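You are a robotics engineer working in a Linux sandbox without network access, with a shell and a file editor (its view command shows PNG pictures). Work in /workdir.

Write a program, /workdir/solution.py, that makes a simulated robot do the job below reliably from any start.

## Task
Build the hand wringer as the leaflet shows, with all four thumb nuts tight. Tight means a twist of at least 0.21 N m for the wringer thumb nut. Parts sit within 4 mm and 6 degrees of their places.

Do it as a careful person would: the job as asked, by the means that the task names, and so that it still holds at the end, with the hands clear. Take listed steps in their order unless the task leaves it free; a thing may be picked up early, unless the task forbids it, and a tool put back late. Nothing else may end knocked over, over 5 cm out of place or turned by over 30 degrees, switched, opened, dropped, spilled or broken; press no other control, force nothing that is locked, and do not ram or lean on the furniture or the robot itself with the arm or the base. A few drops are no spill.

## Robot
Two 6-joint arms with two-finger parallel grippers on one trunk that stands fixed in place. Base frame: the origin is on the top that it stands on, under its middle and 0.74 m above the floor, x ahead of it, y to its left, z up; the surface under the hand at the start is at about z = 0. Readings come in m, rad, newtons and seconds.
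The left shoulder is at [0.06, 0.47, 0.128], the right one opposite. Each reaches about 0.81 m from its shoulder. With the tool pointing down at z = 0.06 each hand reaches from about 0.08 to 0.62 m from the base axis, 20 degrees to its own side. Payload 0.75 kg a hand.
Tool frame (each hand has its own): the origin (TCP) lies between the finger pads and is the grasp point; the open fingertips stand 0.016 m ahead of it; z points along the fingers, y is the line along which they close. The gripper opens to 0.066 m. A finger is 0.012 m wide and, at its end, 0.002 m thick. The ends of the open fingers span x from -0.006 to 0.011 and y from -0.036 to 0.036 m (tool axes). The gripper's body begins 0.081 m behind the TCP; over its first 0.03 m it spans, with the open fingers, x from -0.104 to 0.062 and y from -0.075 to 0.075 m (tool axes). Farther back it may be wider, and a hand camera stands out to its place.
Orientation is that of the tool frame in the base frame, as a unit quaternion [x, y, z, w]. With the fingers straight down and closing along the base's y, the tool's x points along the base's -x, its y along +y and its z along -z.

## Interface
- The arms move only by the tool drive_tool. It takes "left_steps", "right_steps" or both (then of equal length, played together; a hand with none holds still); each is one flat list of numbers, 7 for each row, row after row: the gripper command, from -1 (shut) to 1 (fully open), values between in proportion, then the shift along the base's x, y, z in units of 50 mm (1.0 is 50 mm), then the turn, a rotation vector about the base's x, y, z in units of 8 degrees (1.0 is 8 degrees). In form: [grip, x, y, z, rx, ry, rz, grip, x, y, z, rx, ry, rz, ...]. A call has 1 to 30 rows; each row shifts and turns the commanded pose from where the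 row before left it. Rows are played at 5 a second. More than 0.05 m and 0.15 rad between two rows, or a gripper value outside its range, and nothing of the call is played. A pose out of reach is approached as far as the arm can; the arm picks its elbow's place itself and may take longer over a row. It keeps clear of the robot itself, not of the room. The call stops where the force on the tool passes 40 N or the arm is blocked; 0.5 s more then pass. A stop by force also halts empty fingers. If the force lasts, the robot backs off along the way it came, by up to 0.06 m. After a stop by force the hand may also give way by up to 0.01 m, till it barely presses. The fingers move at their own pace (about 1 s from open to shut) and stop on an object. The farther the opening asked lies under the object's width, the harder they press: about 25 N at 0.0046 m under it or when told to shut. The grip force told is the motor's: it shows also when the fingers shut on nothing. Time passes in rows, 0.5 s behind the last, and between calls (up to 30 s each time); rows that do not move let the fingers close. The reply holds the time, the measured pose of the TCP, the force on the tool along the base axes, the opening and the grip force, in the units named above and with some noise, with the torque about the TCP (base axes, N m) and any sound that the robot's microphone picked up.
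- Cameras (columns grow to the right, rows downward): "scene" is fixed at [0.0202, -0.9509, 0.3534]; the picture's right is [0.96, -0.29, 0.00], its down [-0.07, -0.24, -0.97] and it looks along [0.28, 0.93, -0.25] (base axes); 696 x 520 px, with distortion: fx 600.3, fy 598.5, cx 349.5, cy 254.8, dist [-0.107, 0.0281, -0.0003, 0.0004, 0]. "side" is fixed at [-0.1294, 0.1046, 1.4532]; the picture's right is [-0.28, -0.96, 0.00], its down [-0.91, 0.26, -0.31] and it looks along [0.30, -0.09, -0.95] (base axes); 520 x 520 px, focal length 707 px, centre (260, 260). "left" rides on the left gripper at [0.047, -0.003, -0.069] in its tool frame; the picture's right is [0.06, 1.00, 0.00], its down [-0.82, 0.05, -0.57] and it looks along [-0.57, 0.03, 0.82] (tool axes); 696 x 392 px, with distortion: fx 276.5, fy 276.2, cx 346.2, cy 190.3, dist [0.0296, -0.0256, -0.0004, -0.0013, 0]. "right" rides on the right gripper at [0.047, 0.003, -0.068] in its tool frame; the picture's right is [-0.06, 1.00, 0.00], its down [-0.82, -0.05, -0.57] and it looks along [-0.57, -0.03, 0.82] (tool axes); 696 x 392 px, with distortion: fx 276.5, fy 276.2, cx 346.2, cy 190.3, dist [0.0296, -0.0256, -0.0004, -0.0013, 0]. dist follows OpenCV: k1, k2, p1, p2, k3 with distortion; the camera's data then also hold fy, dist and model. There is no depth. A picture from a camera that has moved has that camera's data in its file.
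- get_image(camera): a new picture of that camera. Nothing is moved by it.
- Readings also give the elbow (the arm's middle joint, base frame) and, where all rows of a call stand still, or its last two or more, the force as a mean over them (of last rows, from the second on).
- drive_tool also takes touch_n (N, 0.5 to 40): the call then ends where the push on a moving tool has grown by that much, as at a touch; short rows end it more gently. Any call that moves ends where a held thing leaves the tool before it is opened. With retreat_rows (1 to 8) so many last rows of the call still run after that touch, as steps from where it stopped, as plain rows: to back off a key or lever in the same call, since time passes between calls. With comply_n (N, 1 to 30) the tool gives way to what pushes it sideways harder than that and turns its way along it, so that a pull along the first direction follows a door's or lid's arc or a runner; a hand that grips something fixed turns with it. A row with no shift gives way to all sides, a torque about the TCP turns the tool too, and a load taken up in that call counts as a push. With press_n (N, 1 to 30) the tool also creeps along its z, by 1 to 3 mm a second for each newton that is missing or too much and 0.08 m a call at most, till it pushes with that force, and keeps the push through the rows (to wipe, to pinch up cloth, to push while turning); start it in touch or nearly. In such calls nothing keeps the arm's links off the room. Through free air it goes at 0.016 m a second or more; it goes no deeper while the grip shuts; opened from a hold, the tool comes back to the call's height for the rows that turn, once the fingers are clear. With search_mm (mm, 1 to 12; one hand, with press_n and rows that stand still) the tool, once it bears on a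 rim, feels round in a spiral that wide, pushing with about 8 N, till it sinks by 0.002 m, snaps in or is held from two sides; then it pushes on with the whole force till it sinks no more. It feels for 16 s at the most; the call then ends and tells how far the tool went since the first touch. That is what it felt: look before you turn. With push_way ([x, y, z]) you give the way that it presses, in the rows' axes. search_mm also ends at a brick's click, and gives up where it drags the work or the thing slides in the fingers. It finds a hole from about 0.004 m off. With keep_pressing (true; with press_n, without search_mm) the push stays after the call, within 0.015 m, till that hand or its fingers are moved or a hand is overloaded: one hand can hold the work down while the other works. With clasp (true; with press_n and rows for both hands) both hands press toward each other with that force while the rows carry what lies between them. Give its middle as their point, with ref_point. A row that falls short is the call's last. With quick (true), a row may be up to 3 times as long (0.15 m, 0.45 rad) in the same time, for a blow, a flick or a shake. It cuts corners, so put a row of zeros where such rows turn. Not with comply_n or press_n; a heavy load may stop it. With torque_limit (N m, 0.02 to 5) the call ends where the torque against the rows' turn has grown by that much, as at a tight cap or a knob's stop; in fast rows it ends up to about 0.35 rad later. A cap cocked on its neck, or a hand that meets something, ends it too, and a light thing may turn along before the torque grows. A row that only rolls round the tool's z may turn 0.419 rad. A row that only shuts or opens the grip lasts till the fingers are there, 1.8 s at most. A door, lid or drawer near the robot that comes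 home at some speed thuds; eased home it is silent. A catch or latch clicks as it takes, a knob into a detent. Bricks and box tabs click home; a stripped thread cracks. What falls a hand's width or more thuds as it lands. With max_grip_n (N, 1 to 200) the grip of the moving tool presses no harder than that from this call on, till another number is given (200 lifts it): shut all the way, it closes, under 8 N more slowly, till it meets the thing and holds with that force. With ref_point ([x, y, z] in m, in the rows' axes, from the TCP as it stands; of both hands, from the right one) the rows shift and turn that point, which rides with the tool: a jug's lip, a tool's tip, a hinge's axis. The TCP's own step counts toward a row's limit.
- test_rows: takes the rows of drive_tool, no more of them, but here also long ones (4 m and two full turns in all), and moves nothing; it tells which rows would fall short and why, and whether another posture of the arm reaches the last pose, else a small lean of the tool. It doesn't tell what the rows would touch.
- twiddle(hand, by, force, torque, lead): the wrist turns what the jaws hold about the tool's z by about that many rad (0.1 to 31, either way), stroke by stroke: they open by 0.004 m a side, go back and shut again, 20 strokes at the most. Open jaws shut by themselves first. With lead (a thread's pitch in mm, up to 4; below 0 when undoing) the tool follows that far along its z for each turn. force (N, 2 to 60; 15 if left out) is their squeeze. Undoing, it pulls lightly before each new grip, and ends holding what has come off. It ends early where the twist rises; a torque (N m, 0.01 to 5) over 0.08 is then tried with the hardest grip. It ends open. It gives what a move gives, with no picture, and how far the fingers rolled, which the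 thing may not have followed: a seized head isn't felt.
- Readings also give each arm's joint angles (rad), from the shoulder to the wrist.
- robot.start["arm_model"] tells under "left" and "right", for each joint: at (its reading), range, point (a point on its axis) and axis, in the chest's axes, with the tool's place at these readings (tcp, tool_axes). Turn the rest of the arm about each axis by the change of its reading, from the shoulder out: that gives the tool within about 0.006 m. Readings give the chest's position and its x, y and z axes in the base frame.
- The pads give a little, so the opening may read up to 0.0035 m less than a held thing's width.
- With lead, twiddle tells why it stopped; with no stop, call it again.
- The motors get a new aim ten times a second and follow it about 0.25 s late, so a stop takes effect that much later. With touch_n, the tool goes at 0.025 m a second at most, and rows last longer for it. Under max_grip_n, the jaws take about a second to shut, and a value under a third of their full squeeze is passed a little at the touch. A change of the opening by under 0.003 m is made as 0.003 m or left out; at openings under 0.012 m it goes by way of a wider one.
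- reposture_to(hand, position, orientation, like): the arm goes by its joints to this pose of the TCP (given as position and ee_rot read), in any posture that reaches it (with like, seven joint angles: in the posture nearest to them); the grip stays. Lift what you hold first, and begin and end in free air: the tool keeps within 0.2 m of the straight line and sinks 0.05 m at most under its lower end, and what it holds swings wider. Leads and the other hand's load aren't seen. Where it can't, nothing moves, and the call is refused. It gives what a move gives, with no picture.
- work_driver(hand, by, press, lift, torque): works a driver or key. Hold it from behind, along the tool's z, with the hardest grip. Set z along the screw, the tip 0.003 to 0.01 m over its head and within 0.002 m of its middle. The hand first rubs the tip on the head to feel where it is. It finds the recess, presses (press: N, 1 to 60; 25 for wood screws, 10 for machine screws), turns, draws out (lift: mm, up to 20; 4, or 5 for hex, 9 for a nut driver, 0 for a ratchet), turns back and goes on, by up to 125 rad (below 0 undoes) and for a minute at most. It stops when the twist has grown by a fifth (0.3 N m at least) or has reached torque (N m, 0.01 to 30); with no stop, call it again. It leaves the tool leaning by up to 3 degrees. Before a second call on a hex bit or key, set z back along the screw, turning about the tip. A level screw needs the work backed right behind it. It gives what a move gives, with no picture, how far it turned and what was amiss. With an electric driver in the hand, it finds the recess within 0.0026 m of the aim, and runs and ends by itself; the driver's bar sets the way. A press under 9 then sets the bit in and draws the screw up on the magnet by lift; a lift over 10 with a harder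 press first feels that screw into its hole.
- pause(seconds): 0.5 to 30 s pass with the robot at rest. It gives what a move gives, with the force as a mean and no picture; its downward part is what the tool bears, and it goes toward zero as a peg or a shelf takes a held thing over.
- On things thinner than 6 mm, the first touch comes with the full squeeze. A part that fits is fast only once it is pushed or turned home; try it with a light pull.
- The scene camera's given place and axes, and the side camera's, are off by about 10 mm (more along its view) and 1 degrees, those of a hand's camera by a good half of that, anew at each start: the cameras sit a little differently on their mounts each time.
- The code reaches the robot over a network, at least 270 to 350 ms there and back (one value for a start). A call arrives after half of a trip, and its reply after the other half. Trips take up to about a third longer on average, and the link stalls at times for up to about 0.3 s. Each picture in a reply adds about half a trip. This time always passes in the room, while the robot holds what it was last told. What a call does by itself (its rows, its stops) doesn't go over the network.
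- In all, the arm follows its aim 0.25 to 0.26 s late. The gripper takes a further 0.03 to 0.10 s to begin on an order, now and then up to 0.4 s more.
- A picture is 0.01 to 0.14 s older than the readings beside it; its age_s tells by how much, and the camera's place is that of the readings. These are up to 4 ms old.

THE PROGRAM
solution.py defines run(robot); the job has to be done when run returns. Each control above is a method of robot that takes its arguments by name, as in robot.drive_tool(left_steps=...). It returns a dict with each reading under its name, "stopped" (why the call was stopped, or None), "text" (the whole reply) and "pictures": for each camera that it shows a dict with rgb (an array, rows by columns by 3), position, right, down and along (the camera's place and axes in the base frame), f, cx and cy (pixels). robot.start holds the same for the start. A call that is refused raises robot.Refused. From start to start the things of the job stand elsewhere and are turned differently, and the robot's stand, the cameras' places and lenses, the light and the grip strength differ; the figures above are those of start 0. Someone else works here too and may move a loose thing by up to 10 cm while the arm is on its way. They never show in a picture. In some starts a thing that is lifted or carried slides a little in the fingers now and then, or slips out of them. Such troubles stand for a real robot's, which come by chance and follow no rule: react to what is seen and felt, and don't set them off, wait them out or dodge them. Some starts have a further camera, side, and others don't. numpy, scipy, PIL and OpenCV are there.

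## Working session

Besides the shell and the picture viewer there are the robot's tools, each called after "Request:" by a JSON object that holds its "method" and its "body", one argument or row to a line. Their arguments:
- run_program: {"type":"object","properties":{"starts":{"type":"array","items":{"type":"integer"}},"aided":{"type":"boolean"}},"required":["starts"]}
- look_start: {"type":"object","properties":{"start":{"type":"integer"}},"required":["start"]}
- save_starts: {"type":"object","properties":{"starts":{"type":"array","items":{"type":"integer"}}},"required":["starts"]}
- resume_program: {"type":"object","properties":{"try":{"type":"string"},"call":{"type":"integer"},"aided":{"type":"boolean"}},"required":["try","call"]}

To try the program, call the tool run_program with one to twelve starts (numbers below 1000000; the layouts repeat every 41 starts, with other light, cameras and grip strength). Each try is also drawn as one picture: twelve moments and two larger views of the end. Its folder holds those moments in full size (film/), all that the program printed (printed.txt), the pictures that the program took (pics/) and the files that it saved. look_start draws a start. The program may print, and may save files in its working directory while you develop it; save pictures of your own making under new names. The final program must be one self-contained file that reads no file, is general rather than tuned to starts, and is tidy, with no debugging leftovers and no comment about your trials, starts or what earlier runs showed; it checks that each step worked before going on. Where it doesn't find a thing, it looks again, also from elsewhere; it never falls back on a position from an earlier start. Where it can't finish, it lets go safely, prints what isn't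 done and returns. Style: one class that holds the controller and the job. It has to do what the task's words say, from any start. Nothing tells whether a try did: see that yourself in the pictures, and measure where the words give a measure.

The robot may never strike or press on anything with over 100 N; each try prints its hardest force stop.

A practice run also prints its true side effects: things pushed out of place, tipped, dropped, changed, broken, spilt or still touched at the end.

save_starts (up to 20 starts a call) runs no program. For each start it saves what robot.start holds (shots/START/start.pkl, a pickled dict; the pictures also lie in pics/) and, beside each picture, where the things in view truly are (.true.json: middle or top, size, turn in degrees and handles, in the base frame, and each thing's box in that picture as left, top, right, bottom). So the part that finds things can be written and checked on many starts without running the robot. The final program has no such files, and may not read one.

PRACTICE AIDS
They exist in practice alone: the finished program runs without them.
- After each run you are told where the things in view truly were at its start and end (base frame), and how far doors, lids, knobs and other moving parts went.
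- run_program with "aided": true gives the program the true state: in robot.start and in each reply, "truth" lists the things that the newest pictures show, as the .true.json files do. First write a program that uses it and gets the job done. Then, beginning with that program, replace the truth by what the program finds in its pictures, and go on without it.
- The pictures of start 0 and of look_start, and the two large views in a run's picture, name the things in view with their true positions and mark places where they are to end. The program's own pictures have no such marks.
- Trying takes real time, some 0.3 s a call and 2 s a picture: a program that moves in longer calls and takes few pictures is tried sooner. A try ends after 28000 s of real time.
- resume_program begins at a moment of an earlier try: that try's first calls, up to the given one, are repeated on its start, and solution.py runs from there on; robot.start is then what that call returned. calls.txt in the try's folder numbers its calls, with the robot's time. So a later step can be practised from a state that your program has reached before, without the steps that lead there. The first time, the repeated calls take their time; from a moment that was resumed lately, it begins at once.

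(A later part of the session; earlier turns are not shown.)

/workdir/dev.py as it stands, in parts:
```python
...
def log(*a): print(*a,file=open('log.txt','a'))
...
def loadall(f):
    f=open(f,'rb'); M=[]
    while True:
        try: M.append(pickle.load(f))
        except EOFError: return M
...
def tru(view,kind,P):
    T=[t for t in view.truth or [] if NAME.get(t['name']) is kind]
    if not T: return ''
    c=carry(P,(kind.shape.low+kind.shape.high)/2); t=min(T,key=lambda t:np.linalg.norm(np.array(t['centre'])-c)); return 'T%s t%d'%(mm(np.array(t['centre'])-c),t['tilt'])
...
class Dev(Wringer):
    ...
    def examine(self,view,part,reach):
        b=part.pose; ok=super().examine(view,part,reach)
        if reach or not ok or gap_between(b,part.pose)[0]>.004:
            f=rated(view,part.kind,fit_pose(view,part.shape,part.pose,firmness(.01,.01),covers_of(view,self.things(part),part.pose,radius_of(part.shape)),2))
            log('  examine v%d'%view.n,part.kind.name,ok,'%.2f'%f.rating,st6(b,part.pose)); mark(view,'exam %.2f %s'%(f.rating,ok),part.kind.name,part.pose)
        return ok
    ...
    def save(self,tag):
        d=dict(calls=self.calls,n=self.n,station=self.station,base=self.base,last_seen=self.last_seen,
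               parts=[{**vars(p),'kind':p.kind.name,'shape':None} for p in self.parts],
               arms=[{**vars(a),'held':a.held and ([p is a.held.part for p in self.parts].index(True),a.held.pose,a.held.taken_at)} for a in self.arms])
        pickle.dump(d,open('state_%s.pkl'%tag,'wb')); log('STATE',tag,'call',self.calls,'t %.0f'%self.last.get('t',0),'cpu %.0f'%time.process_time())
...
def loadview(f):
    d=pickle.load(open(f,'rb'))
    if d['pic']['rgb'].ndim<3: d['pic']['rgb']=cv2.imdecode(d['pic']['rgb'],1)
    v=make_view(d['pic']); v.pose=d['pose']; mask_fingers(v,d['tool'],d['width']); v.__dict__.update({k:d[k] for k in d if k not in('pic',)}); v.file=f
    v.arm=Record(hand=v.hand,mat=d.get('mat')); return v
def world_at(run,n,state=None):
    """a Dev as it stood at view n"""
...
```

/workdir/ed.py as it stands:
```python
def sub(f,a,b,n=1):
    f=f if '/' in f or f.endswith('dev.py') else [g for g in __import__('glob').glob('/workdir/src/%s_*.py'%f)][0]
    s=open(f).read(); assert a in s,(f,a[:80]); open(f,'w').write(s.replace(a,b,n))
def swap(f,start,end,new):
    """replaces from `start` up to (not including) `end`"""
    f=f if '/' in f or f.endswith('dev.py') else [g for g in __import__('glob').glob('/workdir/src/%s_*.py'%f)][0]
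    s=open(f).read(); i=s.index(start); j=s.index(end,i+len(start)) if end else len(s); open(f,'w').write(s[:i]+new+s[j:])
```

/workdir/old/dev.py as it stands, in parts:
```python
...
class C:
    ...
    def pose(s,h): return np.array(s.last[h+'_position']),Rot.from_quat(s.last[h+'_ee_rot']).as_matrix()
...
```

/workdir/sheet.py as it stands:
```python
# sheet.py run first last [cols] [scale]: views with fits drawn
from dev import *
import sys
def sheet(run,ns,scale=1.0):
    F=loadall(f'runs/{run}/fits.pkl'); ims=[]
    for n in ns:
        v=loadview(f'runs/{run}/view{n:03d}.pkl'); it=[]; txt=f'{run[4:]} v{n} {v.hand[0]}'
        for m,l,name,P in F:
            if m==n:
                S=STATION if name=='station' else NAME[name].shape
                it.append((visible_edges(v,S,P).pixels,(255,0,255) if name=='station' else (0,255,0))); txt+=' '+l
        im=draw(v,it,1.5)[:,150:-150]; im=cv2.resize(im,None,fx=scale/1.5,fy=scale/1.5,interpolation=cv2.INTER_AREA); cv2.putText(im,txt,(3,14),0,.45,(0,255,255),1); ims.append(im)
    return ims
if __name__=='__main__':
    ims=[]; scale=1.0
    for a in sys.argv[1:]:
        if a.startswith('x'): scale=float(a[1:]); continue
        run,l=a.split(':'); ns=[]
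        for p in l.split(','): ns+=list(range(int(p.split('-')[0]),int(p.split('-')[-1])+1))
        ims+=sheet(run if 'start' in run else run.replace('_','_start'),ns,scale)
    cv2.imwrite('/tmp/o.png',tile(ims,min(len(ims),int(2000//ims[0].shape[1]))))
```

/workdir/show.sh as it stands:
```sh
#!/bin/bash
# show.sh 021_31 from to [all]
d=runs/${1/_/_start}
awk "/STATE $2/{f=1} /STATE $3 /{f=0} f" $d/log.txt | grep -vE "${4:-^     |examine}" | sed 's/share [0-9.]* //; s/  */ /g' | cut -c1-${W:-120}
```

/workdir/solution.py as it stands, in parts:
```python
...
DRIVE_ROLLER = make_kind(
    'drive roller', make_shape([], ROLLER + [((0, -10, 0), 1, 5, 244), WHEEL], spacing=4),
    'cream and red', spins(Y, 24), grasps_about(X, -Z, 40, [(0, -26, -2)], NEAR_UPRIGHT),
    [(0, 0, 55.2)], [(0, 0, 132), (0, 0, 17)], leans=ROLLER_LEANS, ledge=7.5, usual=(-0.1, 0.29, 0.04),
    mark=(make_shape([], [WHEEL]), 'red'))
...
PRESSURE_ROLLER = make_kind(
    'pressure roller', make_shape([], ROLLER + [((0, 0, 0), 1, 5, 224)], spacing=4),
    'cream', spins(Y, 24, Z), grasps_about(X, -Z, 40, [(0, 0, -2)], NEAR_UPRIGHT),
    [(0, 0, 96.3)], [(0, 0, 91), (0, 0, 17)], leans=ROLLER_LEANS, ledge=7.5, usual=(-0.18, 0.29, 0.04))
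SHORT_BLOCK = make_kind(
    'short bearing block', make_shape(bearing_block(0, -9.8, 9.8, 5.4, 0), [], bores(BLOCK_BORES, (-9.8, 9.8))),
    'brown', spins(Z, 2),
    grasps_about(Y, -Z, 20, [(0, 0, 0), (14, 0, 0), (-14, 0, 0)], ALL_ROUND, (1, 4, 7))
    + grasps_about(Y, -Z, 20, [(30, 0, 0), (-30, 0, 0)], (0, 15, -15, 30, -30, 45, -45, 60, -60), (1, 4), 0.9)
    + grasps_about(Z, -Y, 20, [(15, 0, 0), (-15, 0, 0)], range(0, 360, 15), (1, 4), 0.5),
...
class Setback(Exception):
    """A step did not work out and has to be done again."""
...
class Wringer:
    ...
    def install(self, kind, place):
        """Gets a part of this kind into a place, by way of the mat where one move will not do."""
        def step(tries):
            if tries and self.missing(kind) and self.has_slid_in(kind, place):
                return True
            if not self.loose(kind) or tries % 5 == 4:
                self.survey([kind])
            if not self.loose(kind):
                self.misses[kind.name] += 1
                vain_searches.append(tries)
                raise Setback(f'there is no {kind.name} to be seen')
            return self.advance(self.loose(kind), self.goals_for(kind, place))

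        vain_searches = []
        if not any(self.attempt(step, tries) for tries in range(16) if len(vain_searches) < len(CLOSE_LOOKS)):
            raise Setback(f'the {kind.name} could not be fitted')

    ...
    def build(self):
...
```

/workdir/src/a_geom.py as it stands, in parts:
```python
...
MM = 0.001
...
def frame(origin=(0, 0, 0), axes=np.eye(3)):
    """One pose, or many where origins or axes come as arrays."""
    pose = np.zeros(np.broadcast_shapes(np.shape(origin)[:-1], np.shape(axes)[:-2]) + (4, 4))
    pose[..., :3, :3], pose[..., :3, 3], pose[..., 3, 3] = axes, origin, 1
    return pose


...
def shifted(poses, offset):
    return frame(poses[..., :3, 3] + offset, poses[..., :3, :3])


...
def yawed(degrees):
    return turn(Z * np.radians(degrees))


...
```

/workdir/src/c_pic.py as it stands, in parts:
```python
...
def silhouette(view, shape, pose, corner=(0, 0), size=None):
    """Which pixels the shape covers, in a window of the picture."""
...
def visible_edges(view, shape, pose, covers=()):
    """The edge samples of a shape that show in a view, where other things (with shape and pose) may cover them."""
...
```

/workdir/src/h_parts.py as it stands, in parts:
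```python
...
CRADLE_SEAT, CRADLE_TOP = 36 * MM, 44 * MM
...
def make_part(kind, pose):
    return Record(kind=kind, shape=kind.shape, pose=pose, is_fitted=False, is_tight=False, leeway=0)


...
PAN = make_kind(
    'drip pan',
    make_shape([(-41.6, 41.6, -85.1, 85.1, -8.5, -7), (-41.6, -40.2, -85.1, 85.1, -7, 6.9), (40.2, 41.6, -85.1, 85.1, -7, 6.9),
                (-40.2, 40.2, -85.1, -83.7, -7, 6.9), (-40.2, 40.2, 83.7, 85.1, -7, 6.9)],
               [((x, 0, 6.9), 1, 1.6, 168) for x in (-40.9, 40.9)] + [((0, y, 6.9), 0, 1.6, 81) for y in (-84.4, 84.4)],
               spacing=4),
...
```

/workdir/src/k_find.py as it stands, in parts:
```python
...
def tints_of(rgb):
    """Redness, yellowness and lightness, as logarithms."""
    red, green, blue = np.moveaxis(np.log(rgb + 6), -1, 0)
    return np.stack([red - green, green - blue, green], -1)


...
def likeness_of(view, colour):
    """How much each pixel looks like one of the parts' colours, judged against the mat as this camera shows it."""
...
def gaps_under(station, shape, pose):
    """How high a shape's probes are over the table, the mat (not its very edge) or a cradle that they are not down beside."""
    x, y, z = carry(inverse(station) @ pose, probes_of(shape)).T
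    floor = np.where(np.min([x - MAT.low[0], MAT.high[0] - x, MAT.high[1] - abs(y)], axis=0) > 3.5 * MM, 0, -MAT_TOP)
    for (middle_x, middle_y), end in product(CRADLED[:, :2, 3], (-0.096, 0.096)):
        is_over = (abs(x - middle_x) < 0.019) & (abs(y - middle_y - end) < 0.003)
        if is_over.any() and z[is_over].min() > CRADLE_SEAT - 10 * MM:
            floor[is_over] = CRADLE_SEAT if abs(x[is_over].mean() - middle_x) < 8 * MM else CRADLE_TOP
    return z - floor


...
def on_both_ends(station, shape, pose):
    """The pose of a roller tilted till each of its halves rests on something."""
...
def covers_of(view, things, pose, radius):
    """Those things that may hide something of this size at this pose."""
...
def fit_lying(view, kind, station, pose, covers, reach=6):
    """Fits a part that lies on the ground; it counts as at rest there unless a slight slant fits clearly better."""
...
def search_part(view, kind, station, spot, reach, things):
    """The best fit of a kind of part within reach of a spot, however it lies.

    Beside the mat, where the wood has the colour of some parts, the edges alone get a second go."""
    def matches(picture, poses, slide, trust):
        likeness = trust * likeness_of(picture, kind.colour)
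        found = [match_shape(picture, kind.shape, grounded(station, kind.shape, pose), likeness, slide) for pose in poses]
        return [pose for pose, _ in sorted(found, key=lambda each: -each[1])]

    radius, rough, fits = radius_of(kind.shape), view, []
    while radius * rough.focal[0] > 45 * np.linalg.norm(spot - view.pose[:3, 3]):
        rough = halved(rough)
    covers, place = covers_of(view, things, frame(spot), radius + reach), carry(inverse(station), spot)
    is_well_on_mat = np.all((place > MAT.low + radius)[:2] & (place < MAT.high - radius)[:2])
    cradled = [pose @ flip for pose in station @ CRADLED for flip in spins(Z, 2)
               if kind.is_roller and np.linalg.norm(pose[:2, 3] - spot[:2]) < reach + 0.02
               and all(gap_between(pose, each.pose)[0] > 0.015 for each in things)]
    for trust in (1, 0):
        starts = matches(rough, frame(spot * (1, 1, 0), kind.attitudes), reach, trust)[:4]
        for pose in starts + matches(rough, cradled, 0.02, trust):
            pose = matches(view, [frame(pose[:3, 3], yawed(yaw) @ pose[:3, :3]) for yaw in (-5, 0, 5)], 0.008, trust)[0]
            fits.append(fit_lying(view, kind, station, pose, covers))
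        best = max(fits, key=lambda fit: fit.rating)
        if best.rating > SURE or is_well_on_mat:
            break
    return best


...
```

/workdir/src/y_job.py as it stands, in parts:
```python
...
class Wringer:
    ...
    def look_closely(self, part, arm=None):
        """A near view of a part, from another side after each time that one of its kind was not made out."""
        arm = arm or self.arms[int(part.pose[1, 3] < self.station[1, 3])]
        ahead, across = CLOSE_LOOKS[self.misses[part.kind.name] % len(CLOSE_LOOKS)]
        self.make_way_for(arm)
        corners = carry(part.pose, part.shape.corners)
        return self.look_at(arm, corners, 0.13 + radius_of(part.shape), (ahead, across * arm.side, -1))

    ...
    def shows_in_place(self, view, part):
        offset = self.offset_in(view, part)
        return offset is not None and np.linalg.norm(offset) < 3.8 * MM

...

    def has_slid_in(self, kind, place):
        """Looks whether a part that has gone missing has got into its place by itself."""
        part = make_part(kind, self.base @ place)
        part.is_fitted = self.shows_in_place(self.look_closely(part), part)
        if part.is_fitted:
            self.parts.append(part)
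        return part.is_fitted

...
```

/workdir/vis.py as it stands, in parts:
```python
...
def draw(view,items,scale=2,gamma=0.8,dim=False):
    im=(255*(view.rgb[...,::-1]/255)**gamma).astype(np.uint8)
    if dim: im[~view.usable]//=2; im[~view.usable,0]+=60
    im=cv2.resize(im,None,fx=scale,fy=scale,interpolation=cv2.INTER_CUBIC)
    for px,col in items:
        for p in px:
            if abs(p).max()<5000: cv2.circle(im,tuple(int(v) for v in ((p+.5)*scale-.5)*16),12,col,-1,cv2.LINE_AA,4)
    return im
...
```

```bash
cd /workdir && PYTHONPATH=/workdir python - <<'EOF'
from ed import *
swap('y','    def has_slid_in(self, kind, place):','        if part.is_fitted:\n            self.parts.append','''    def has_slid_in(self, kind, place):
        """Looks whether a part that was lost over its place has got into it by itself."""
        part = make_part(kind, self.base @ place)
        is_near = np.linalg.norm((self.last_seen.get(kind.name, Z) - part.pose[:3, 3])[:2]) < 0.03
        part.is_fitted = is_near and self.shows_in_place(self.look_closely(part), part)
''')
EOF
W=130 ./show.sh 034_211 drip0 drive0 '^     |entry|lowered|slidin|SLID' | head -40;  W=130 ./show.sh 034_219 tall1 pressure0 '^     |entry|lowered|slidin|SLID|aim' | head -50
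```

```text
STATE drip0 call 53 t 160 cpu 57
 plan drip pan left cost 1.92 [230.7 -56.9 19.4] up [0. 0. 1.] lean 8 w3 cpu 2.1
 examine v26 drip pan True 0.71 [ 0.8 -0.3 -1.3] [-0.1 0. 0.1]
 confirm v27 drip pan True 0.17 [0. 0. 0.] [0. 0. 0.]
 grip v28l 0.48 [-0. -0.1 -0.2] [ 0.1 0.4 -0.2] T[-4.4 -1. -0.1] t0
NOTE DROP drip 121
 SETBACK the left arm was stopped: dropped
NOTE base [-2.81.50.][0.0.0.2]
 found drip pan [259.5 -24.5 19.3] up [ 0. -0. 1.]
 plan drip pan right cost 1.92 [259.5 -24.5 19.3] up [ 0. -0. 1.] lean 8 w3 cpu 2.6
 examine v35 drip pan True 0.73 [ 0.3 0.8 -0.3] [ 0.1 -0. -0. ]
 confirm v36 drip pan True 0.12 [0. 0. 0.] [0. 0. 0.]
 grip v37r 0.48 [ 0. -0.5 0.3] [-0.1 -0.1 -0.1] T[-3.1 -2.2 -0.7] t1
 grip v38r 0.49 [ 0. -0. 0.2] [ 0.3 -0.1 0. ] T[-3.9 -2. -1. ] t0
 SETBACK the base of the wringer does not show where it was
 examine v39 drip pan True 0.49 [-1.5 1.6 1.5] [-0.3 -0.2 -0.1]
NOTE base [2.8-2.40.][0.0.-0.3]
 plan drip pan left cost 2.61 [258.5 -22.6 19.5] up [-0. 0. 1.] lean 20 w3 cpu 2.5
 examine v41 drip pan False 0.37 [0. 0. 0.] [0. 0. 0.]
 SETBACK the drip pan is no longer where it was
 found drip pan [258.2 -23.9 19.1] up [0. 0. 1.]
 plan drip pan right cost 2.72 [258.2 -23.9 19.1] up [0. 0. 1.] lean 8 w3 cpu 2.6
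 examine v47 drip pan True 0.73 [-0.3 -0.9 -0.4] [-0. 0.1 0.2]
 confirm v48 drip pan False 0.08 [0. 0. 0.] [0. 0. 0.]
 SETBACK the drip pan is no longer where it was
 plan drip pan right cost 2.85 [257.9 -24.7 18.8] up [-0. -0. 1.] lean 8 w3 cpu 2.5
 examine v49 drip pan False 0.14 [0. 0. 0.] [0. 0. 0.]
 SETBACK the drip pan is no longer where it was
 found drip pan [265.3 -80.8 16.7] up [-0. -0. 1.]
 plan drip pan left cost 2.61 [265.3 -80.8 16.7] up [-0. -0. 1.] lean 20 w3 cpu 2.8
 examine v55 drip pan False 0.39 [0. 0. 0.] [0. 0. 0.]
 SETBACK the drip pan is no longer where it was
 found drip pan [265.3 -80.9 19.4] up [-0. 0. 1.]
 plan drip pan right cost 2.73 [265.3 -80.9 19.4] up [-0. 0. 1.] lean 8 w3 cpu 2.6
 examine v61 drip pan True 0.67 [0.9 1.1 0.3] [ 0. -0.1 -0.2]
 confirm v62 drip pan True 0.24 [0. 0. 0.] [0. 0. 0.]
 grip v63r 0.46 [ 0. -0.4 0.6] [-0.4 -0.2 -0.1] T[-2.7 -3.5 -1.6] t1
 grip v64r 0.48 [ 0. -0.1 0.3] [ 0.1 -0.2 0.1] T[-3.7 -3.3 -0.6] t1
 aim v64 [ 1.1 0.9 -0.5] [0.1 0.1 0. ] lean 7 off [-48.7 15.6 19.3]
 grip v65r 0.54 [-0. 0.1 0.1] [ 0. -0.1 -0.1] T[-4. -1.5 -0.2] t0
STATE tall1 call 250 t 619 cpu 107
 examine v102 tall bearing block True 0.46 [-0.3 0.7 1.1] [-2.8 0. -1.7]
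 found tall bearing block [ 295. -341.5 25.8] up [0.13 0.99 0.04]
 plan tall bearing block right cost 11.02 [ 295. -341.5 25.8] up [0.13 0.99 0.04] lean 37 w41 cpu 5.8
 examine v103 tall bearing block False 0.28 [0. 0. 0.] [0. 0. 0.]
 SETBACK the tall bearing block is no longer where it was
 examine v109 tall bearing block True 0.50 [-0.6 -1.8 -1. ] [-2.5 9.4 -0.2]
 found tall bearing block [ 293.4 -343.4 24. ] up [-0. 0.97 -0.24]
 plan tall bearing block right cost 11.31 [ 293.4 -343.4 24. ] up [-0. 0.97 -0.24] lean 40 w41 cpu 5.8
 examine v110 tall bearing block False 0.29 [0. 0. 0.] [0. 0. 0.]
 SETBACK the tall bearing block is no longer where it was
 examine v120 tall bearing block False 0.24 [0. 0. 0.] [0. 0. 0.]
 examine v129 tall bearing block True 0.80 [ 1.8 -2. 5.6] [2.6 5.4 0.2]
 found tall bearing block [ 294.7 -341.2 33.5] up [ 0.12 0.88 -0.46]
 SETBACK no hand can get at a tall bearing block
NOTE makeroom tall bearing block
 examine v130 tall bearing block True 0.80 [-0.2 -0.1 0.1] [-0.1 -0.2 -0. ]
NOTE aside thumb
 plan thumb nut right cost 1.56 [ 212.1 -427.1 16.6] up [0. 0. 1.] lean 15 w28 cpu 3.5
 examine v131 thumb nut True 0.89 [ 0.7 -0.4 -0.5] [ 1.2 -0.4 0. ]
 grip v132r 0.60 [0.4 0.1 0.1] [-0.5 0.4 -0.1] T[ 5.8 -1.7 0.2] t1
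 relay to [269.2 -87.2 16.5] up [0. 0. 1.] lean 15
 grip v133r 0.67 [ 0.1 0.1 -0.4] [0.2 0.8 0. ] T[ 3.9 -1. 2. ] t0
 examine v134 thumb nut True 0.84 [-0.1 0. -0. ] [-0.3 -0. -0. ]
 SETBACK no hand can get at a tall bearing block
NOTE makeroom tall bearing block
 examine v135 tall bearing block True 0.78 [-0.7 0.1 -0.8] [ 0.2 0.4 -0.2]
NOTE aside short
 plan short bearing block right cost 1.38 [ 349.7 -220.7 18.7] up [-0. -0. 1.] lean 0 w20 cpu 2.3
 examine v136 short bearing block True 0.98 [-0.4 0.6 0.8] [ 0. 0. -0.2]
 grip v137r 0.76 [0.1 0.1 0.2] [0.2 0.1 0.2] T[ 4.6 -0.7 -0.3] t0
 relay to [270.1 2.8 18.8] up [0. 0. 1.] lean 0
 grip v138r 0.74 [ 0. 0. -0.] [-0.2 -0. -0. ] T[ 3.6 -1. 1.3] t0
 examine v139 short bearing block True 0.92 [-0.2 0.2 -0.6] [-0.2 -0.1 0.2]
 SETBACK no hand can get at a tall bearing block
NOTE makeroom tall bearing block
 examine v140 tall bearing block True 0.78 [ 0. -0.1 0.4] [-0.1 -0. -0. ]
 plan tall bearing block right cost 6.26 [ 293.9 -341.3 33.1] up [ 0.12 0.88 -0.47] lean 61 w20 cpu 2.4
 examine v141 tall bearing block True 0.82 [ 0.2 -2.3 -1. ] [-0.5 -1. -0.5]
 grip v142r 0.66 [0.5 0.6 0.4] [-1.3 1.8 -0.5] T[ 4.7 0. -0.4] t65
 grip v143r 0.76 [ 0. -0. 0.2] [-0.7 0.2 0.4] T[ 4.2 -1.2 0.6] t1
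 grip v144r 0.76 [0.1 0.1 0. ] [ 0.2 -0. -0. ] T[ 4.7 -1.5 1. ] t1
 entered True [-0. -0.1 -0.6] [-0.4 -0.2 0.1] calls 2
 grip v145r 0.77 [-0. -0.3 0.2] [0.4 0.5 0.1] T[ 4.4 -0.4 1.2] t1
 inplace v146 True 0.73 [ 0.2 -0.7 0.4] [ 0. 0.2 -0.1] T[ 4.9 -0.9 -0.3] t0
```

```bash
cd /workdir && W=130 ./show.sh 034_217 rubber3 yoke0 '^     |slidin|SLID|NOTE base' | head -90
```

```text
STATE rubber3 call 663 t 1548 cpu 168
 plan rubber buffer right cost 7.54 [ 540.1 -321.8 8.5] up [ 1. -0. 0.] lean 0 w18 cpu 4.0
 examine v184 rubber buffer True 0.83 [0.9 0.5 0.2] [-0. -0. 2.3]
 grip v185r 0.63 [ 0.1 -0.2 0.4] [ 0. -1.1 0.2] T[-8.1 -7. -0.5] t90
 relay to [ 238.1 -206.6 17.8] up [ 1. 0. -0.] lean 1
NOTE DROP rubber 57
 SETBACK the right arm was stopped: dropped
 found rubber buffer [ 512.7 -290.8 17.8] up [1. 0. 0.]
 plan rubber buffer right cost 3.57 [ 512.7 -290.8 17.8] up [1. 0. 0.] lean 45 w18 cpu 0.1
 examine v192 rubber buffer True 0.90 [ 0.8 -1.1 -0.6] [-0. -0. -0.4]
 grip v193r 0.85 [-1. 0. -0.3] [ 0. -0.4 0. ] T[-6.7 -5.9 0.9] t90
 grip v194r 0.72 [-0. -0. 0.1] [-0. -0.7 -0. ] T[-4.6 -5.5 0.8] t180
 aim v194 [0.1 0.3 0.9] [-0.1 0.2 -0.1] lean 46 off [15.9 -0.3 1. ]
 entry [ 0.4 -0.1 -0.4] [-0. -0.1 0.3]
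 grip v195r 0.81 same T[-4.7 -5. 0.7] t179
 grip v196r 0.75 [ 0.9 -0. -1.4] [-0.4 -2. -0.4] T[-4.6 -5.1 0.8] t179
 grip v197r 0.74 [ 1.6 0.1 -2.8] [0.4 5.2 0.4] T[-3.8 -4.6 -1.2] t173
 grip v198r 0.69 [ 0.6 -0.1 -0.8] [0.3 7.3 0.3] T[-4.4 -5.1 -1. ] t166
 entered False [-3.4 -0.9 15.7] [ 1.5 -13.5 -0.1] calls 15
 lowered False [-3.4 -0.9 55.3] [ 1.5 -13.5 -0.1]
 grip v199r 0.72 [ 0.1 -0. -0.1] [-0.1 0.5 -0.1] T[-4.6 -5.8 -0.8] t179
 aim v199 [0.3 0.2 0.6] [ 0.2 0.1 -0.1] lean 35 off [13.8 -0.1 -0.7]
 SETBACK the rubber buffer has shifted too far in the fingers
 examine v200 rubber buffer True 0.94 [-0.7 0.6 -2.2] [-2.9 -9. 0.5]
 plan rubber buffer right cost 6.37 [ 508.4 -290.4 16.9] up [ 1. 0.01 -0. ] lean 45 w18 cpu 2.2
 examine v201 rubber buffer True 0.74 [ 0.4 -0.2 0.8] [0. 0. 0.3]
 grip v202r 0.52 [0.2 0.1 0. ] [-0.2 -0.3 0.2] T[-6.5 -6.1 -0.2] t90
 grip v203r 0.67 [ 0.8 -0.2 -1.2] [-0.4 -3.5 0.4] T[-2.3 -5.1 0.4] t180
 aim v203 [ 1.1 -0.3 -1.3] [0.2 0.2 0.1] lean 41 off [10.8 29. 0.8]
 entry [-1.3 0.2 0.8] [ 0. 0.1 -0.2]
 grip v204r 0.58 [-1.1 -0.1 -6.5] [-0.1 9.1 -0.1] T[ 0.3 -4.4 -1.1] t176
 grip v205r 0.63 [ 2.4 -0.2 -3. ] [ 0.3 0.6 -0.3] T[ 3.2 -4.5 -0.7] t176
 entered False [-6.9 2.6 19.5] [-0.4 9. 1.3] calls 4
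 lowered False [-6.9 2.6 59.1] [-0.4 9. 1.3]
 grip v206r 0.62 [ 0.1 0.1 -0.1] [ 0.3 0.3 -0.4] T[ 4.4 -4.6 -0.5] t175
 aim v206 [-0.8 0.3 -0.7] [ 0.1 -0.1 0. ] lean 51 off [ 0.8 24.7 0.1]
 SETBACK the rubber buffer has shifted too far in the fingers
 examine v207 rubber buffer True 0.82 [ 1. -0.5 -0.1] [ 3.8 11.9 0.6]
 plan rubber buffer right cost 2.94 [ 506. -288. 18.6] up [0.99 0.02 0.11] lean 39 w18 cpu 0.1
 examine v208 rubber buffer True 0.96 [ 0.7 0.3 -2. ] [-2. -5.8 -1.1]
 SETBACK the rubber buffer lies otherwise than it seemed
 plan rubber buffer right cost 6.61 [ 506.7 -287.7 16.6] up [1. 0.02 0. ] lean 45 w18 cpu 2.4
 examine v209 rubber buffer True 0.81 [-0. -0.3 1. ] [2.1 6.3 0.5]
 grip v210r 0.49 [0.3 0.1 0.2] [ 0.4 0.6 -0.4] T[-7.3 -6. 0.2] t90
 grip v211r 0.55 [-0.1 -0.1 -0. ] [-0. 1.3 0. ] T[-3.4 -5.6 0.1] t174
 aim v211 [-0.2 -0.6 -0.1] [ 0.1 -0.1 -0.1] lean 47 off [ 1.7 17.9 0.7]
 entry [-1.1 1.6 1.9] [ 0.2 -0.1 0.1]
 grip v212r 0.32 [-0. 0.2 -0. ] [ 0.1 -0.1 -0.1] T[-3.2 -5.7 3.1] t171
 SETBACK the rubber buffer is not in the fingers as it should be
 examine v213 rubber buffer True 0.81 [-3. 1.7 0.9] [-0.4 -0.8 -1.4]
 plan rubber buffer right cost 3.74 [ 504.7 -286.3 19.5] up [1. 0.03 0.07] lean 41 w18 cpu 0.1
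 examine v214 rubber buffer True 0.99 [ 0.4 -0.1 -2.6] [-1.2 -3.7 0.7]
 SETBACK the rubber buffer lies otherwise than it seemed
 plan rubber buffer right cost 6.74 [ 505.1 -286.4 16.9] up [ 1. 0.03 -0. ] lean 45 w18 cpu 2.0
 examine v215 rubber buffer True 0.84 [ 0.3 -0.5 0.6] [2.1 6.3 0.3]
 grip v216r 0.54 [ 0. -0.1 -0.1] [-0.1 -0.6 0.1] T[-7.2 -6.6 0.7] t90
 grip v217r 0.64 [ 1. 0.1 -1.9] [ 0.3 3.6 -0.3] T[-5. -3. -0.1] t173
 aim v217 [ 0.6 -0.9 -0.4] [-0. 0.2 0.1] lean 48 off [2.9 0.4 4.1]
 entry [-0.4 0.2 0.1] [-0.1 -0.1 0. ]
 grip v218r 0.63 [ 0. -0.1 -0.1] [ 0.2 -0.2 -0.2] T[-5. -3.2 0.4] t176
 grip v219r 0.61 [ 0. -0. -0.1] [ 0.2 0.1 -0.2] T[-5.4 -3.3 0.7] t176
 grip v220r 0.68 [ 0. -0.1 -0.2] [ 0.2 -0.7 -0.2] T[-5.4 -3.7 -0.3] t178
 entered True [ 1.3 -0.3 0.3] [1. 0.4 0.2] calls 6
 lowered True [ 0.5 -0.5 0.2] [ 0.2 -0.3 0.2]
 inplace v221 True 0.83 [-0.6 0. -0.5] [-0.2 0.2 -0. ] T[-3.8 -4.9 0.2] t180
```

```bash
cd /workdir && python sheet.py 034_211:26,29,38,40,41,47,48,55 && python - <<'EOF'
from dev import *
for n in (26,35,41,55):
    v=loadview(f'runs/034_start211/view{n:03d}.pkl'); print(n,v.hand,v.mat)
EOF
```

```text
26 left [0.052 0.124 5.091]
35 right [0.055 0.141 4.883]
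41 left [0.052 0.124 5.091]
55 left [0.052 0.124 5.091]
```

View /tmp/o.png

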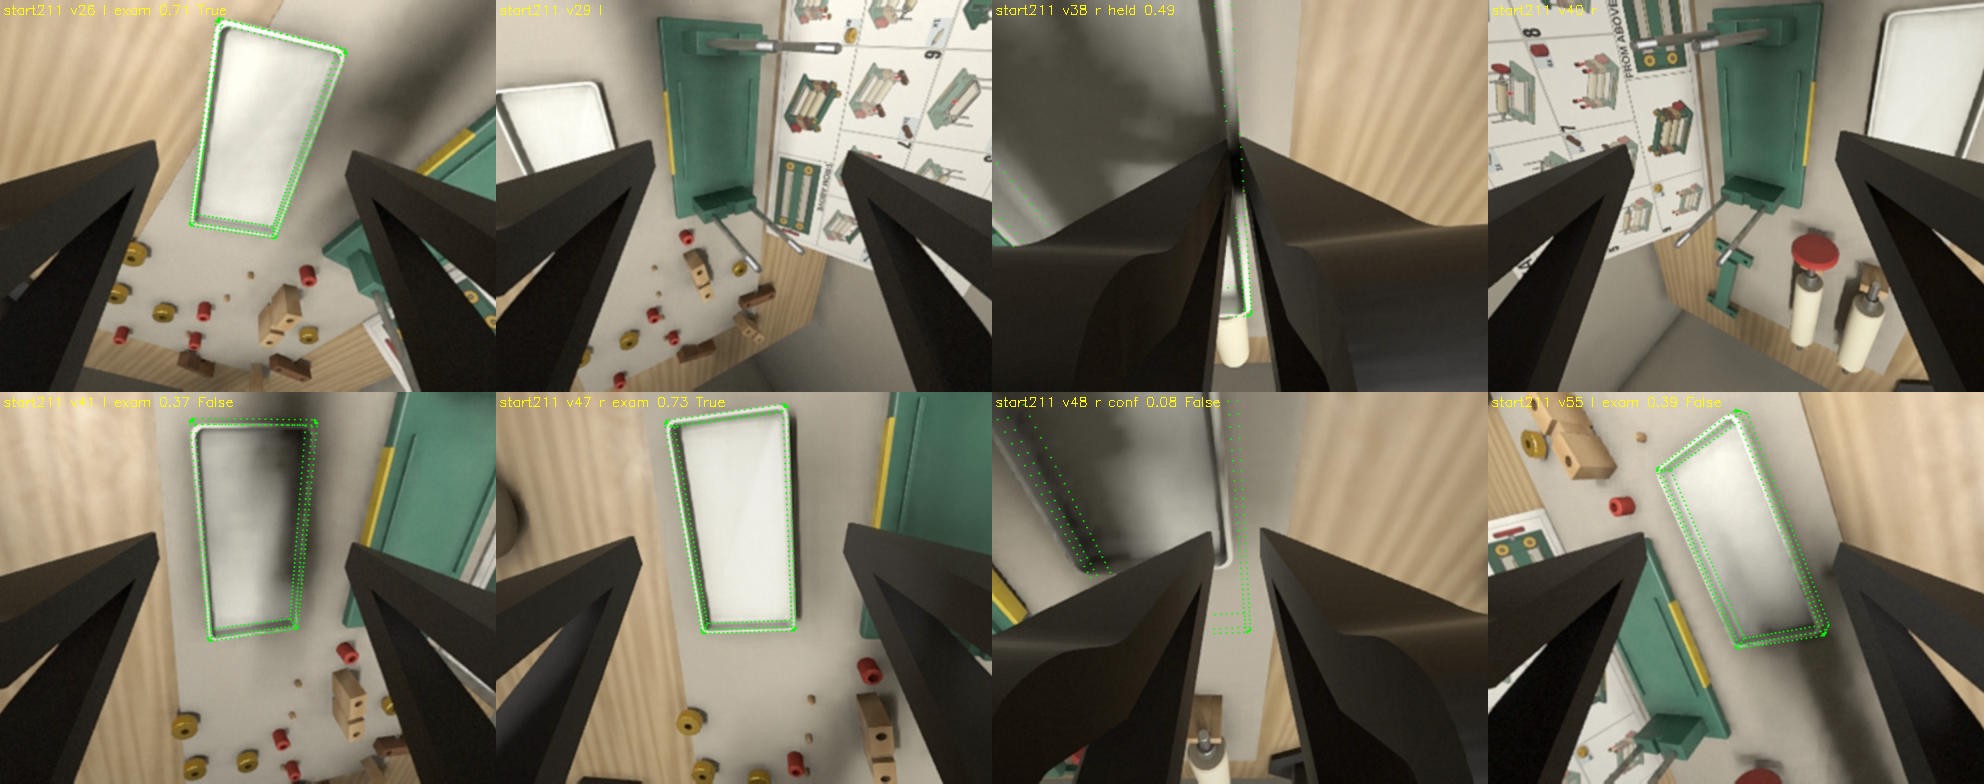

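```bash
cd /workdir && cat > /tmp/pn.py <<'EOF'
import sys; sys.path.insert(0,'/workdir')
from dev import *
import glob
rows=[]
for d in sorted(glob.glob('runs/034_*'))+sorted(glob.glob('runs/033_*'))+sorted(glob.glob('runs/027_*')):
    for n,l,name,P in loadall(d+'/fits.pkl'):
        if name=='drip pan' and l.startswith('exam'):
            w,A,v=world_at(d[5:],n); t=[t for t in v.truth if t['name']=='drip pan']
            if not t or np.linalg.norm(np.array(t[0]['centre'])-P[:3,3])>.01: continue
            f=fit_lying(v,PAN,w.station,P,[],8)
            inner=(silhouette(v,PAN.shape,f.pose)>0)&v.usable
            T=tints_of(v.rgb)-A.mat
            rows.append((f.rating,d[5:],n,v.hand[0],f.support,f.share,likeness_of(v,'white')[inner].mean(),np.median(T[inner],0)))
for r in sorted(rows,key=lambda r:r[0])[:14]: print('%.2f %s %d %s sup %.2f share %.2f white %.2f'%r[:-1],r[-1])
print(len(rows),np.median([r[0] for r in rows]),np.median([r[-1] for r in rows],0))
EOF
python /tmp/pn.py
```

```text
0.37 034_start211 41 l sup 0.49 share 1.00 white 0.28 [-0.03  -0.039 -0.149]
0.45 034_start211 55 l sup 0.42 share 1.00 white 0.39 [-0.033 -0.047  0.109]
0.49 034_start211 39 r sup 0.48 share 1.00 white 0.37 [-0.031 -0.049  0.181]
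0.49 034_start212 30 r sup 0.42 share 0.92 white 0.51 [-0.032 -0.055  0.313]
0.51 033_start1049 28 r sup 0.50 share 1.00 white 0.37 [-0.022 -0.043 -0.092]
0.51 033_start1049 24 r sup 0.46 share 1.00 white 0.82 [-0.14  -0.089  0.582]
0.52 034_start213 30 l sup 0.42 share 1.00 white 0.65 [-0.04  -0.061  0.365]
0.52 033_start90 16 l sup 0.56 share 0.96 white 0.34 [-0.034 -0.044 -0.044]
0.52 033_start1049 29 r sup 0.50 share 1.00 white 0.37 [-0.022 -0.043 -0.081]
0.55 034_start221 25 l sup 0.48 share 0.95 white 0.56 [-0.032 -0.059  0.211]
0.57 034_start216 31 l sup 0.44 share 1.00 white 0.81 [-0.064 -0.105  0.409]
0.57 034_start217 29 r sup 0.56 share 1.00 white 0.37 [-0.027 -0.047  0.047]
0.57 034_start219 20 l sup 0.51 share 1.00 white 0.47 [-0.027 -0.051  0.062]
0.58 034_start210 29 l sup 0.51 share 1.00 white 0.59 [-0.036 -0.06   0.233]
68 0.6694455385404772 [-0.037 -0.066  0.401]
```

```bash
cd /workdir && PYTHONPATH=/workdir python - <<'EOF'
from ed import *
sub('y','for tries in range(16) if','for tries in range(24) if')
EOF
cat > /tmp/sol_drop2.py <<'EOF'
import sys; sys.path.insert(0,'/workdir')
from dev import *
class W(Dropper):
    def install(self,kind,place):
        if kind is SHORT_BLOCK: self.save('short0'); raise Setback('enough')
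        super().install(kind,place)
def run(robot):
    try:
        w=W(robot,(DRIVE_ROLLER,PRESSURE_ROLLER)); w.until=1900; w.limit=16
        w.build(); w.save('end')
    except Exception: log(traceback.format_exc())
EOF
python - <<'EOF'
from dev import *
import time
for run,n in (('034_211',78),('034_212',106),('034_221',56)):
    w,A,v=world_at(run,n)
    for p in [p for p in w.parts if p.kind.is_roller and not p.is_fitted]:
        t=time.time(); ok=Wringer.examine(w,v,p,.02); print(run,p.kind.name,ok,tru(v,p.kind,p.pose),'%.1f'%(time.time()-t))
EOF
rm -f log.txt fits.pkl; cp /tmp/sol_drop2.py solution.py
```

```text
034_211 pressure roller True T[ 1.4 -2.1  1.6] t11 1.1
034_211 drive roller True T[ 2.9 -1.9  2.6] t37 1.0
034_212 pressure roller True T[ 0.3 -0.6 -0.9] t29 0.5
034_221 pressure roller True T[ 0.4 -3.6 -0.2] t11 0.6
034_221 drive roller True T[  4.9 -14.1 -29. ] t43 1.4
```

```bash
cd /workdir && python - <<'EOF'
from dev import *
ims=[]
for run,n in (('034_221',56),('034_221',62),('034_210',43),('034_214',48),('034_214',89),('034_213',128)):
    w,A,v=world_at(run,n); k=DRIVE_ROLLER if n<80 else PRESSURE_ROLLER
    t=[t for t in v.truth if t['name']==k.name][0]
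    things=w.things(*[p for p in w.parts if p.kind is k])
    P=frame(t['centre'],yawed(t['yaw']+90))@frame((0,.013*(k is DRIVE_ROLLER),0)); P=on_both_ends(w.station,k.shape,shifted(P,-.005*Z))
    cov=covers_of(v,things,P,.14)
    f0=fit_lying(v,k,w.station,P,cov); f=search_part(v,k,w.station,P[:3,3]+(.003,.01,.01),.02 if n in(56,62) else .09,things)
    print(run,n,'true %.2f sup %.2f share %.2f'%(f0.rating,f0.support,f0.share),tru(v,k,f0.pose),'| found %.2f sup %.2f share %.2f'%(f.rating,f.support,f.share),tru(v,k,f.pose))
    ims.append(draw(v,[(visible_edges(v,k.shape,f0.pose,cov).pixels,(0,255,0)),(visible_edges(v,k.shape,f.pose,cov).pixels,(255,0,255))],1.3,1)[:,130:-130])
cv2.imwrite('/tmp/o.png',np.vstack([np.hstack(ims[:3]),np.hstack(ims[3:])]))
EOF
```

```text
034_221 56 true 0.50 sup 0.43 share 0.90 T[  2.7  -5.5 -15.6] t43 | found 0.78 sup 0.70 share 0.91 T[ 1.2 -3.8 -0.3] t43
034_221 62 true 0.48 sup 0.40 share 0.90 T[  2.5  -4.6 -15. ] t43 | found 0.79 sup 0.70 share 0.91 T[ 1.1 -3.8 -0.1] t43
034_210 43 true 0.74 sup 0.66 share 0.75 T[2.2 1.1 1. ] t54 | found 0.51 sup 0.45 share 0.81 T[-2.3  1.3  1.2] t54
034_214 48 true 0.53 sup 0.45 share 0.96 T[-0.4 -1.   1.6] t17 | found 0.51 sup 0.43 share 0.87 T[  2.4  -4.2 -14.8] t17
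034_214 89 true 0.54 sup 0.48 share 1.00 T[ 2.  -2.  -0.4] t62 | found 0.66 sup 0.57 share 0.90 T[  1.9  -0.8 -12. ] t62
034_213 128 true 0.82 sup 0.72 share 0.99 T[-3.1 -0.4 -0.3] t168 | found 0.82 sup 0.71 share 1.00 T[-3.5 -0.1  0.1] t168
```

View /tmp/o.png

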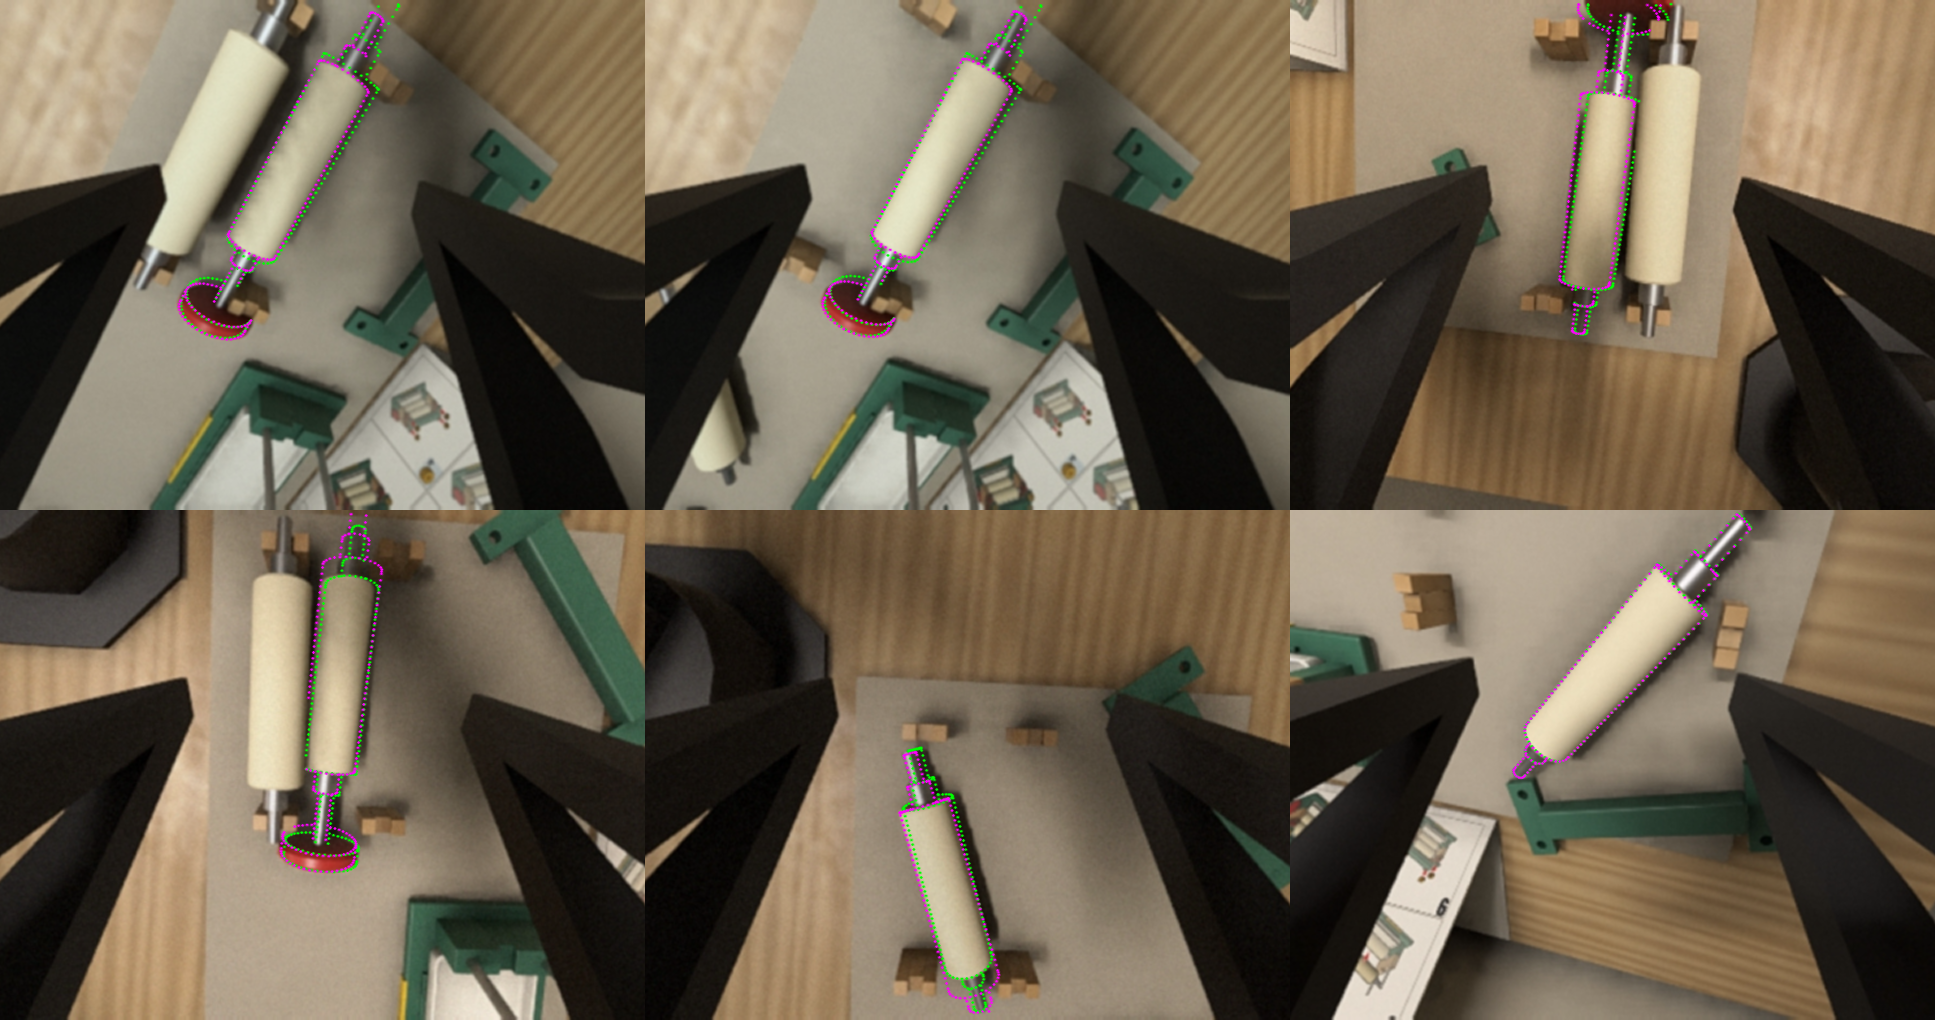

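```bash
cd /workdir && PYTHONPATH=/workdir python - <<'EOF'
from ed import *
sub('k',"reach, trust)[:4]\n","reach, trust)[:8 if kind.is_roller else 4]\n")
EOF
python rb.py new -v; python - <<'EOF'
from dev import *
import time
for run,n in (('034_211',78),('034_212',106),('034_221',56),('034_221',62),('034_221',64),('034_213',71),('034_213',77)):
    w,A,v=world_at(run,n)
    for p in [p for p in w.parts if p.kind.is_roller and not p.is_fitted]:
        t=time.time(); ok=Wringer.examine(w,v,p,.02); print(run,n,p.kind.name,ok,tru(v,p.kind,p.pose),'%.1f'%(time.time()-t))
EOF
rm -f log.txt fits.pkl
```

```text
cradle drive 45 bad 1 rms [2.8 2.1 0.9] rating 0.74
cradle press 8 bad 0 rms [2.6 2.  0.4] rating 0.77
off drive 52 bad 10 rms [3.4 2.3 1.6] rating 0.64
off press 35 bad 3 rms [2.8 2.6 1.2] rating 0.78
start210 43 drive [290. 291.  34.] [-6.3  5.7 21.4] 0.53 -0.7
start210 44 drive [290. 291.  34.] [-38.7  -7.1   4.4] 0.44 -0.4
start212 13 drive [327. 277.  50.] [-18.2  -5.8 -10.2] 0.23 -7.6
start213 43 drive [294. 290.  34.] [-0.3 -4.8 15.4] 0.16 5.6
start214 46 drive [288. 337.  34.] [ 2.1 12.5 16.8] 0.56 -15.8
start214 48 drive [288. 337.  34.] [-7.   7.9 35.6] 0.51 11.5
start214 89 press [269. 316.  29.] [-2.6  2.6 10.8] 0.65 9.4
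start218 45 drive [333. 296.  34.] [-11.2  28.5   7.5] 0.00 0.3
start218 47 drive [333. 296.  34.] [ 69.2 -14.9  -1.5] 0.00 -2.5
start219 61 drive [416. 244.  39.] [ 1.  -8.4 -5.4] 0.59 -2.5
start220 101 press [237. 305.  58.] [ -1.8   2.  -14.1] 0.60 5.9
start220 106 press [237. 305.  58.] [ -1.7  -8.9 -16.3] 0.58 -1.2
start221 81 drive [298. 295.  33.] [-0.6  5.5 15.2] 0.54 5.0
start90 56 drive [344. 255.  53.] [-94.5  47.5  -3.1] 0.00 -0.0
034_211 78 pressure roller True T[ 1.4 -2.1  1.6] t11 1.6
034_211 78 drive roller True T[ 2.9 -1.9  2.6] t37 1.5
034_212 106 pressure roller True T[ 0.3 -0.6 -0.9] t29 0.8
034_221 56 pressure roller True T[ 0.4 -3.6 -0.2] t11 0.7
034_221 56 drive roller True T[  4.9 -14.1 -29. ] t43 1.8
034_221 62 pressure roller True T[ 1.  -2.   0.1] t11 0.6
034_221 62 drive roller True T[ 1.1 -3.8 -0.1] t43 1.0
034_221 64 pressure roller False T[-0.  -3.8 -1.6] t11 0.3
034_221 64 drive roller True T[ 2.2 -7.3 -6.7] t42 1.6
034_213 71 pressure roller True T[-4.2  0.9  0.3] t11 0.7
034_213 71 drive roller True T[-3.5  1.5  1.2] t59 0.9
034_213 77 pressure roller True T[-4.1  1.3  0.7] t11 0.8
034_213 77 drive roller True T[-4.5  0.5  0.5] t63 1.7
```

```bash
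cd /workdir && PYTHONPATH=/workdir python - <<'EOF'
from ed import *
swap('k','        is_over = (abs(x - middle_x)','    return z - floor','''        is_abreast = abs(y - middle_y - end) < 0.003
        aside, height = (abs(x[is_abreast].mean() - middle_x), z[is_abreast].mean()) if is_abreast.any() else (1, 0)
        if aside < 0.018 and height > CRADLE_SEAT - 2 * MM:
            floor[is_abreast] = CRADLE_SEAT if aside < 8 * MM else CRADLE_TOP
''')
EOF
python rb.py new -v; python - <<'EOF'
from dev import *
import time
for run,n in (('034_211',78),('034_212',106),('034_221',56),('034_221',62),('034_221',64),('034_213',71),('034_213',77)):
    w,A,v=world_at(run,n)
    for p in [p for p in w.parts if p.kind.is_roller and not p.is_fitted]:
        t=time.time(); ok=Wringer.examine(w,v,p,.02); print(run,n,p.kind.name,ok,tru(v,p.kind,p.pose),'%.1f'%(time.time()-t))
EOF
rm -f log.txt fits.pkl
```

```text
cradle drive 45 bad 1 rms [2.8 2.1 0.9] rating 0.74
cradle press 8 bad 0 rms [2.6 2.  0.4] rating 0.77
off drive 52 bad 6 rms [3.2 2.3 1.7] rating 0.68
off press 35 bad 3 rms [2.9 2.5 1.6] rating 0.79
start210 44 drive [290. 291.  34.] [-36.8  -6.7  -1.5] 0.41 -2.5
start212 13 drive [327. 277.  50.] [-18.2  -6.7 -17.5] 0.25 -2.5
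start214 48 drive [288. 337.  34.] [-7.   7.9 35.6] 0.51 11.5
start214 89 press [269. 316.  29.] [-2.4  3.3 17.6] 0.61 14.1
start217 109 press [227. 302.  37.] [ 0.2  4.8 -8.2] 0.58 -0.0
start218 45 drive [333. 296.  34.] [-11.2  28.5   7.5] 0.00 0.3
start218 47 drive [333. 296.  34.] [ 69.2 -14.9  -1.5] 0.00 -2.5
start219 61 drive [416. 244.  39.] [ 1.  -8.4 -5.4] 0.59 -2.5
start220 106 press [237. 305.  58.] [ -1.7  -8.9 -16.3] 0.58 -1.2
start90 56 drive [344. 255.  53.] [-96.8  51.2 -13.3] 0.00 -7.6
034_211 78 pressure roller True T[ 1.4 -2.1  1.6] t11 1.5
034_211 78 drive roller True T[ 2.9 -1.9  2.6] t37 1.5
034_212 106 pressure roller True T[ 0.3 -0.6 -0.9] t29 0.9
034_221 56 pressure roller True T[ 0.4 -3.6 -0.2] t11 0.8
034_221 56 drive roller True T[ 1.1 -3.7  0.4] t43 0.9
034_221 62 pressure roller True T[ 1.  -2.   0.1] t11 0.6
034_221 62 drive roller True T[ 1.  -3.8  0.1] t43 1.0
034_221 64 pressure roller False T[-0.  -3.8 -1.6] t11 0.3
034_221 64 drive roller True T[ 1.4 -4.2  1.9] t42 0.8
034_213 71 pressure roller True T[-4.2  0.9  0.3] t11 0.7
034_213 71 drive roller True T[-3.5  1.5  1.2] t59 0.9
034_213 77 pressure roller True T[-4.1  1.3  0.7] t11 0.8
034_213 77 drive roller True T[-4.5  0.5  0.5] t63 1.8
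```

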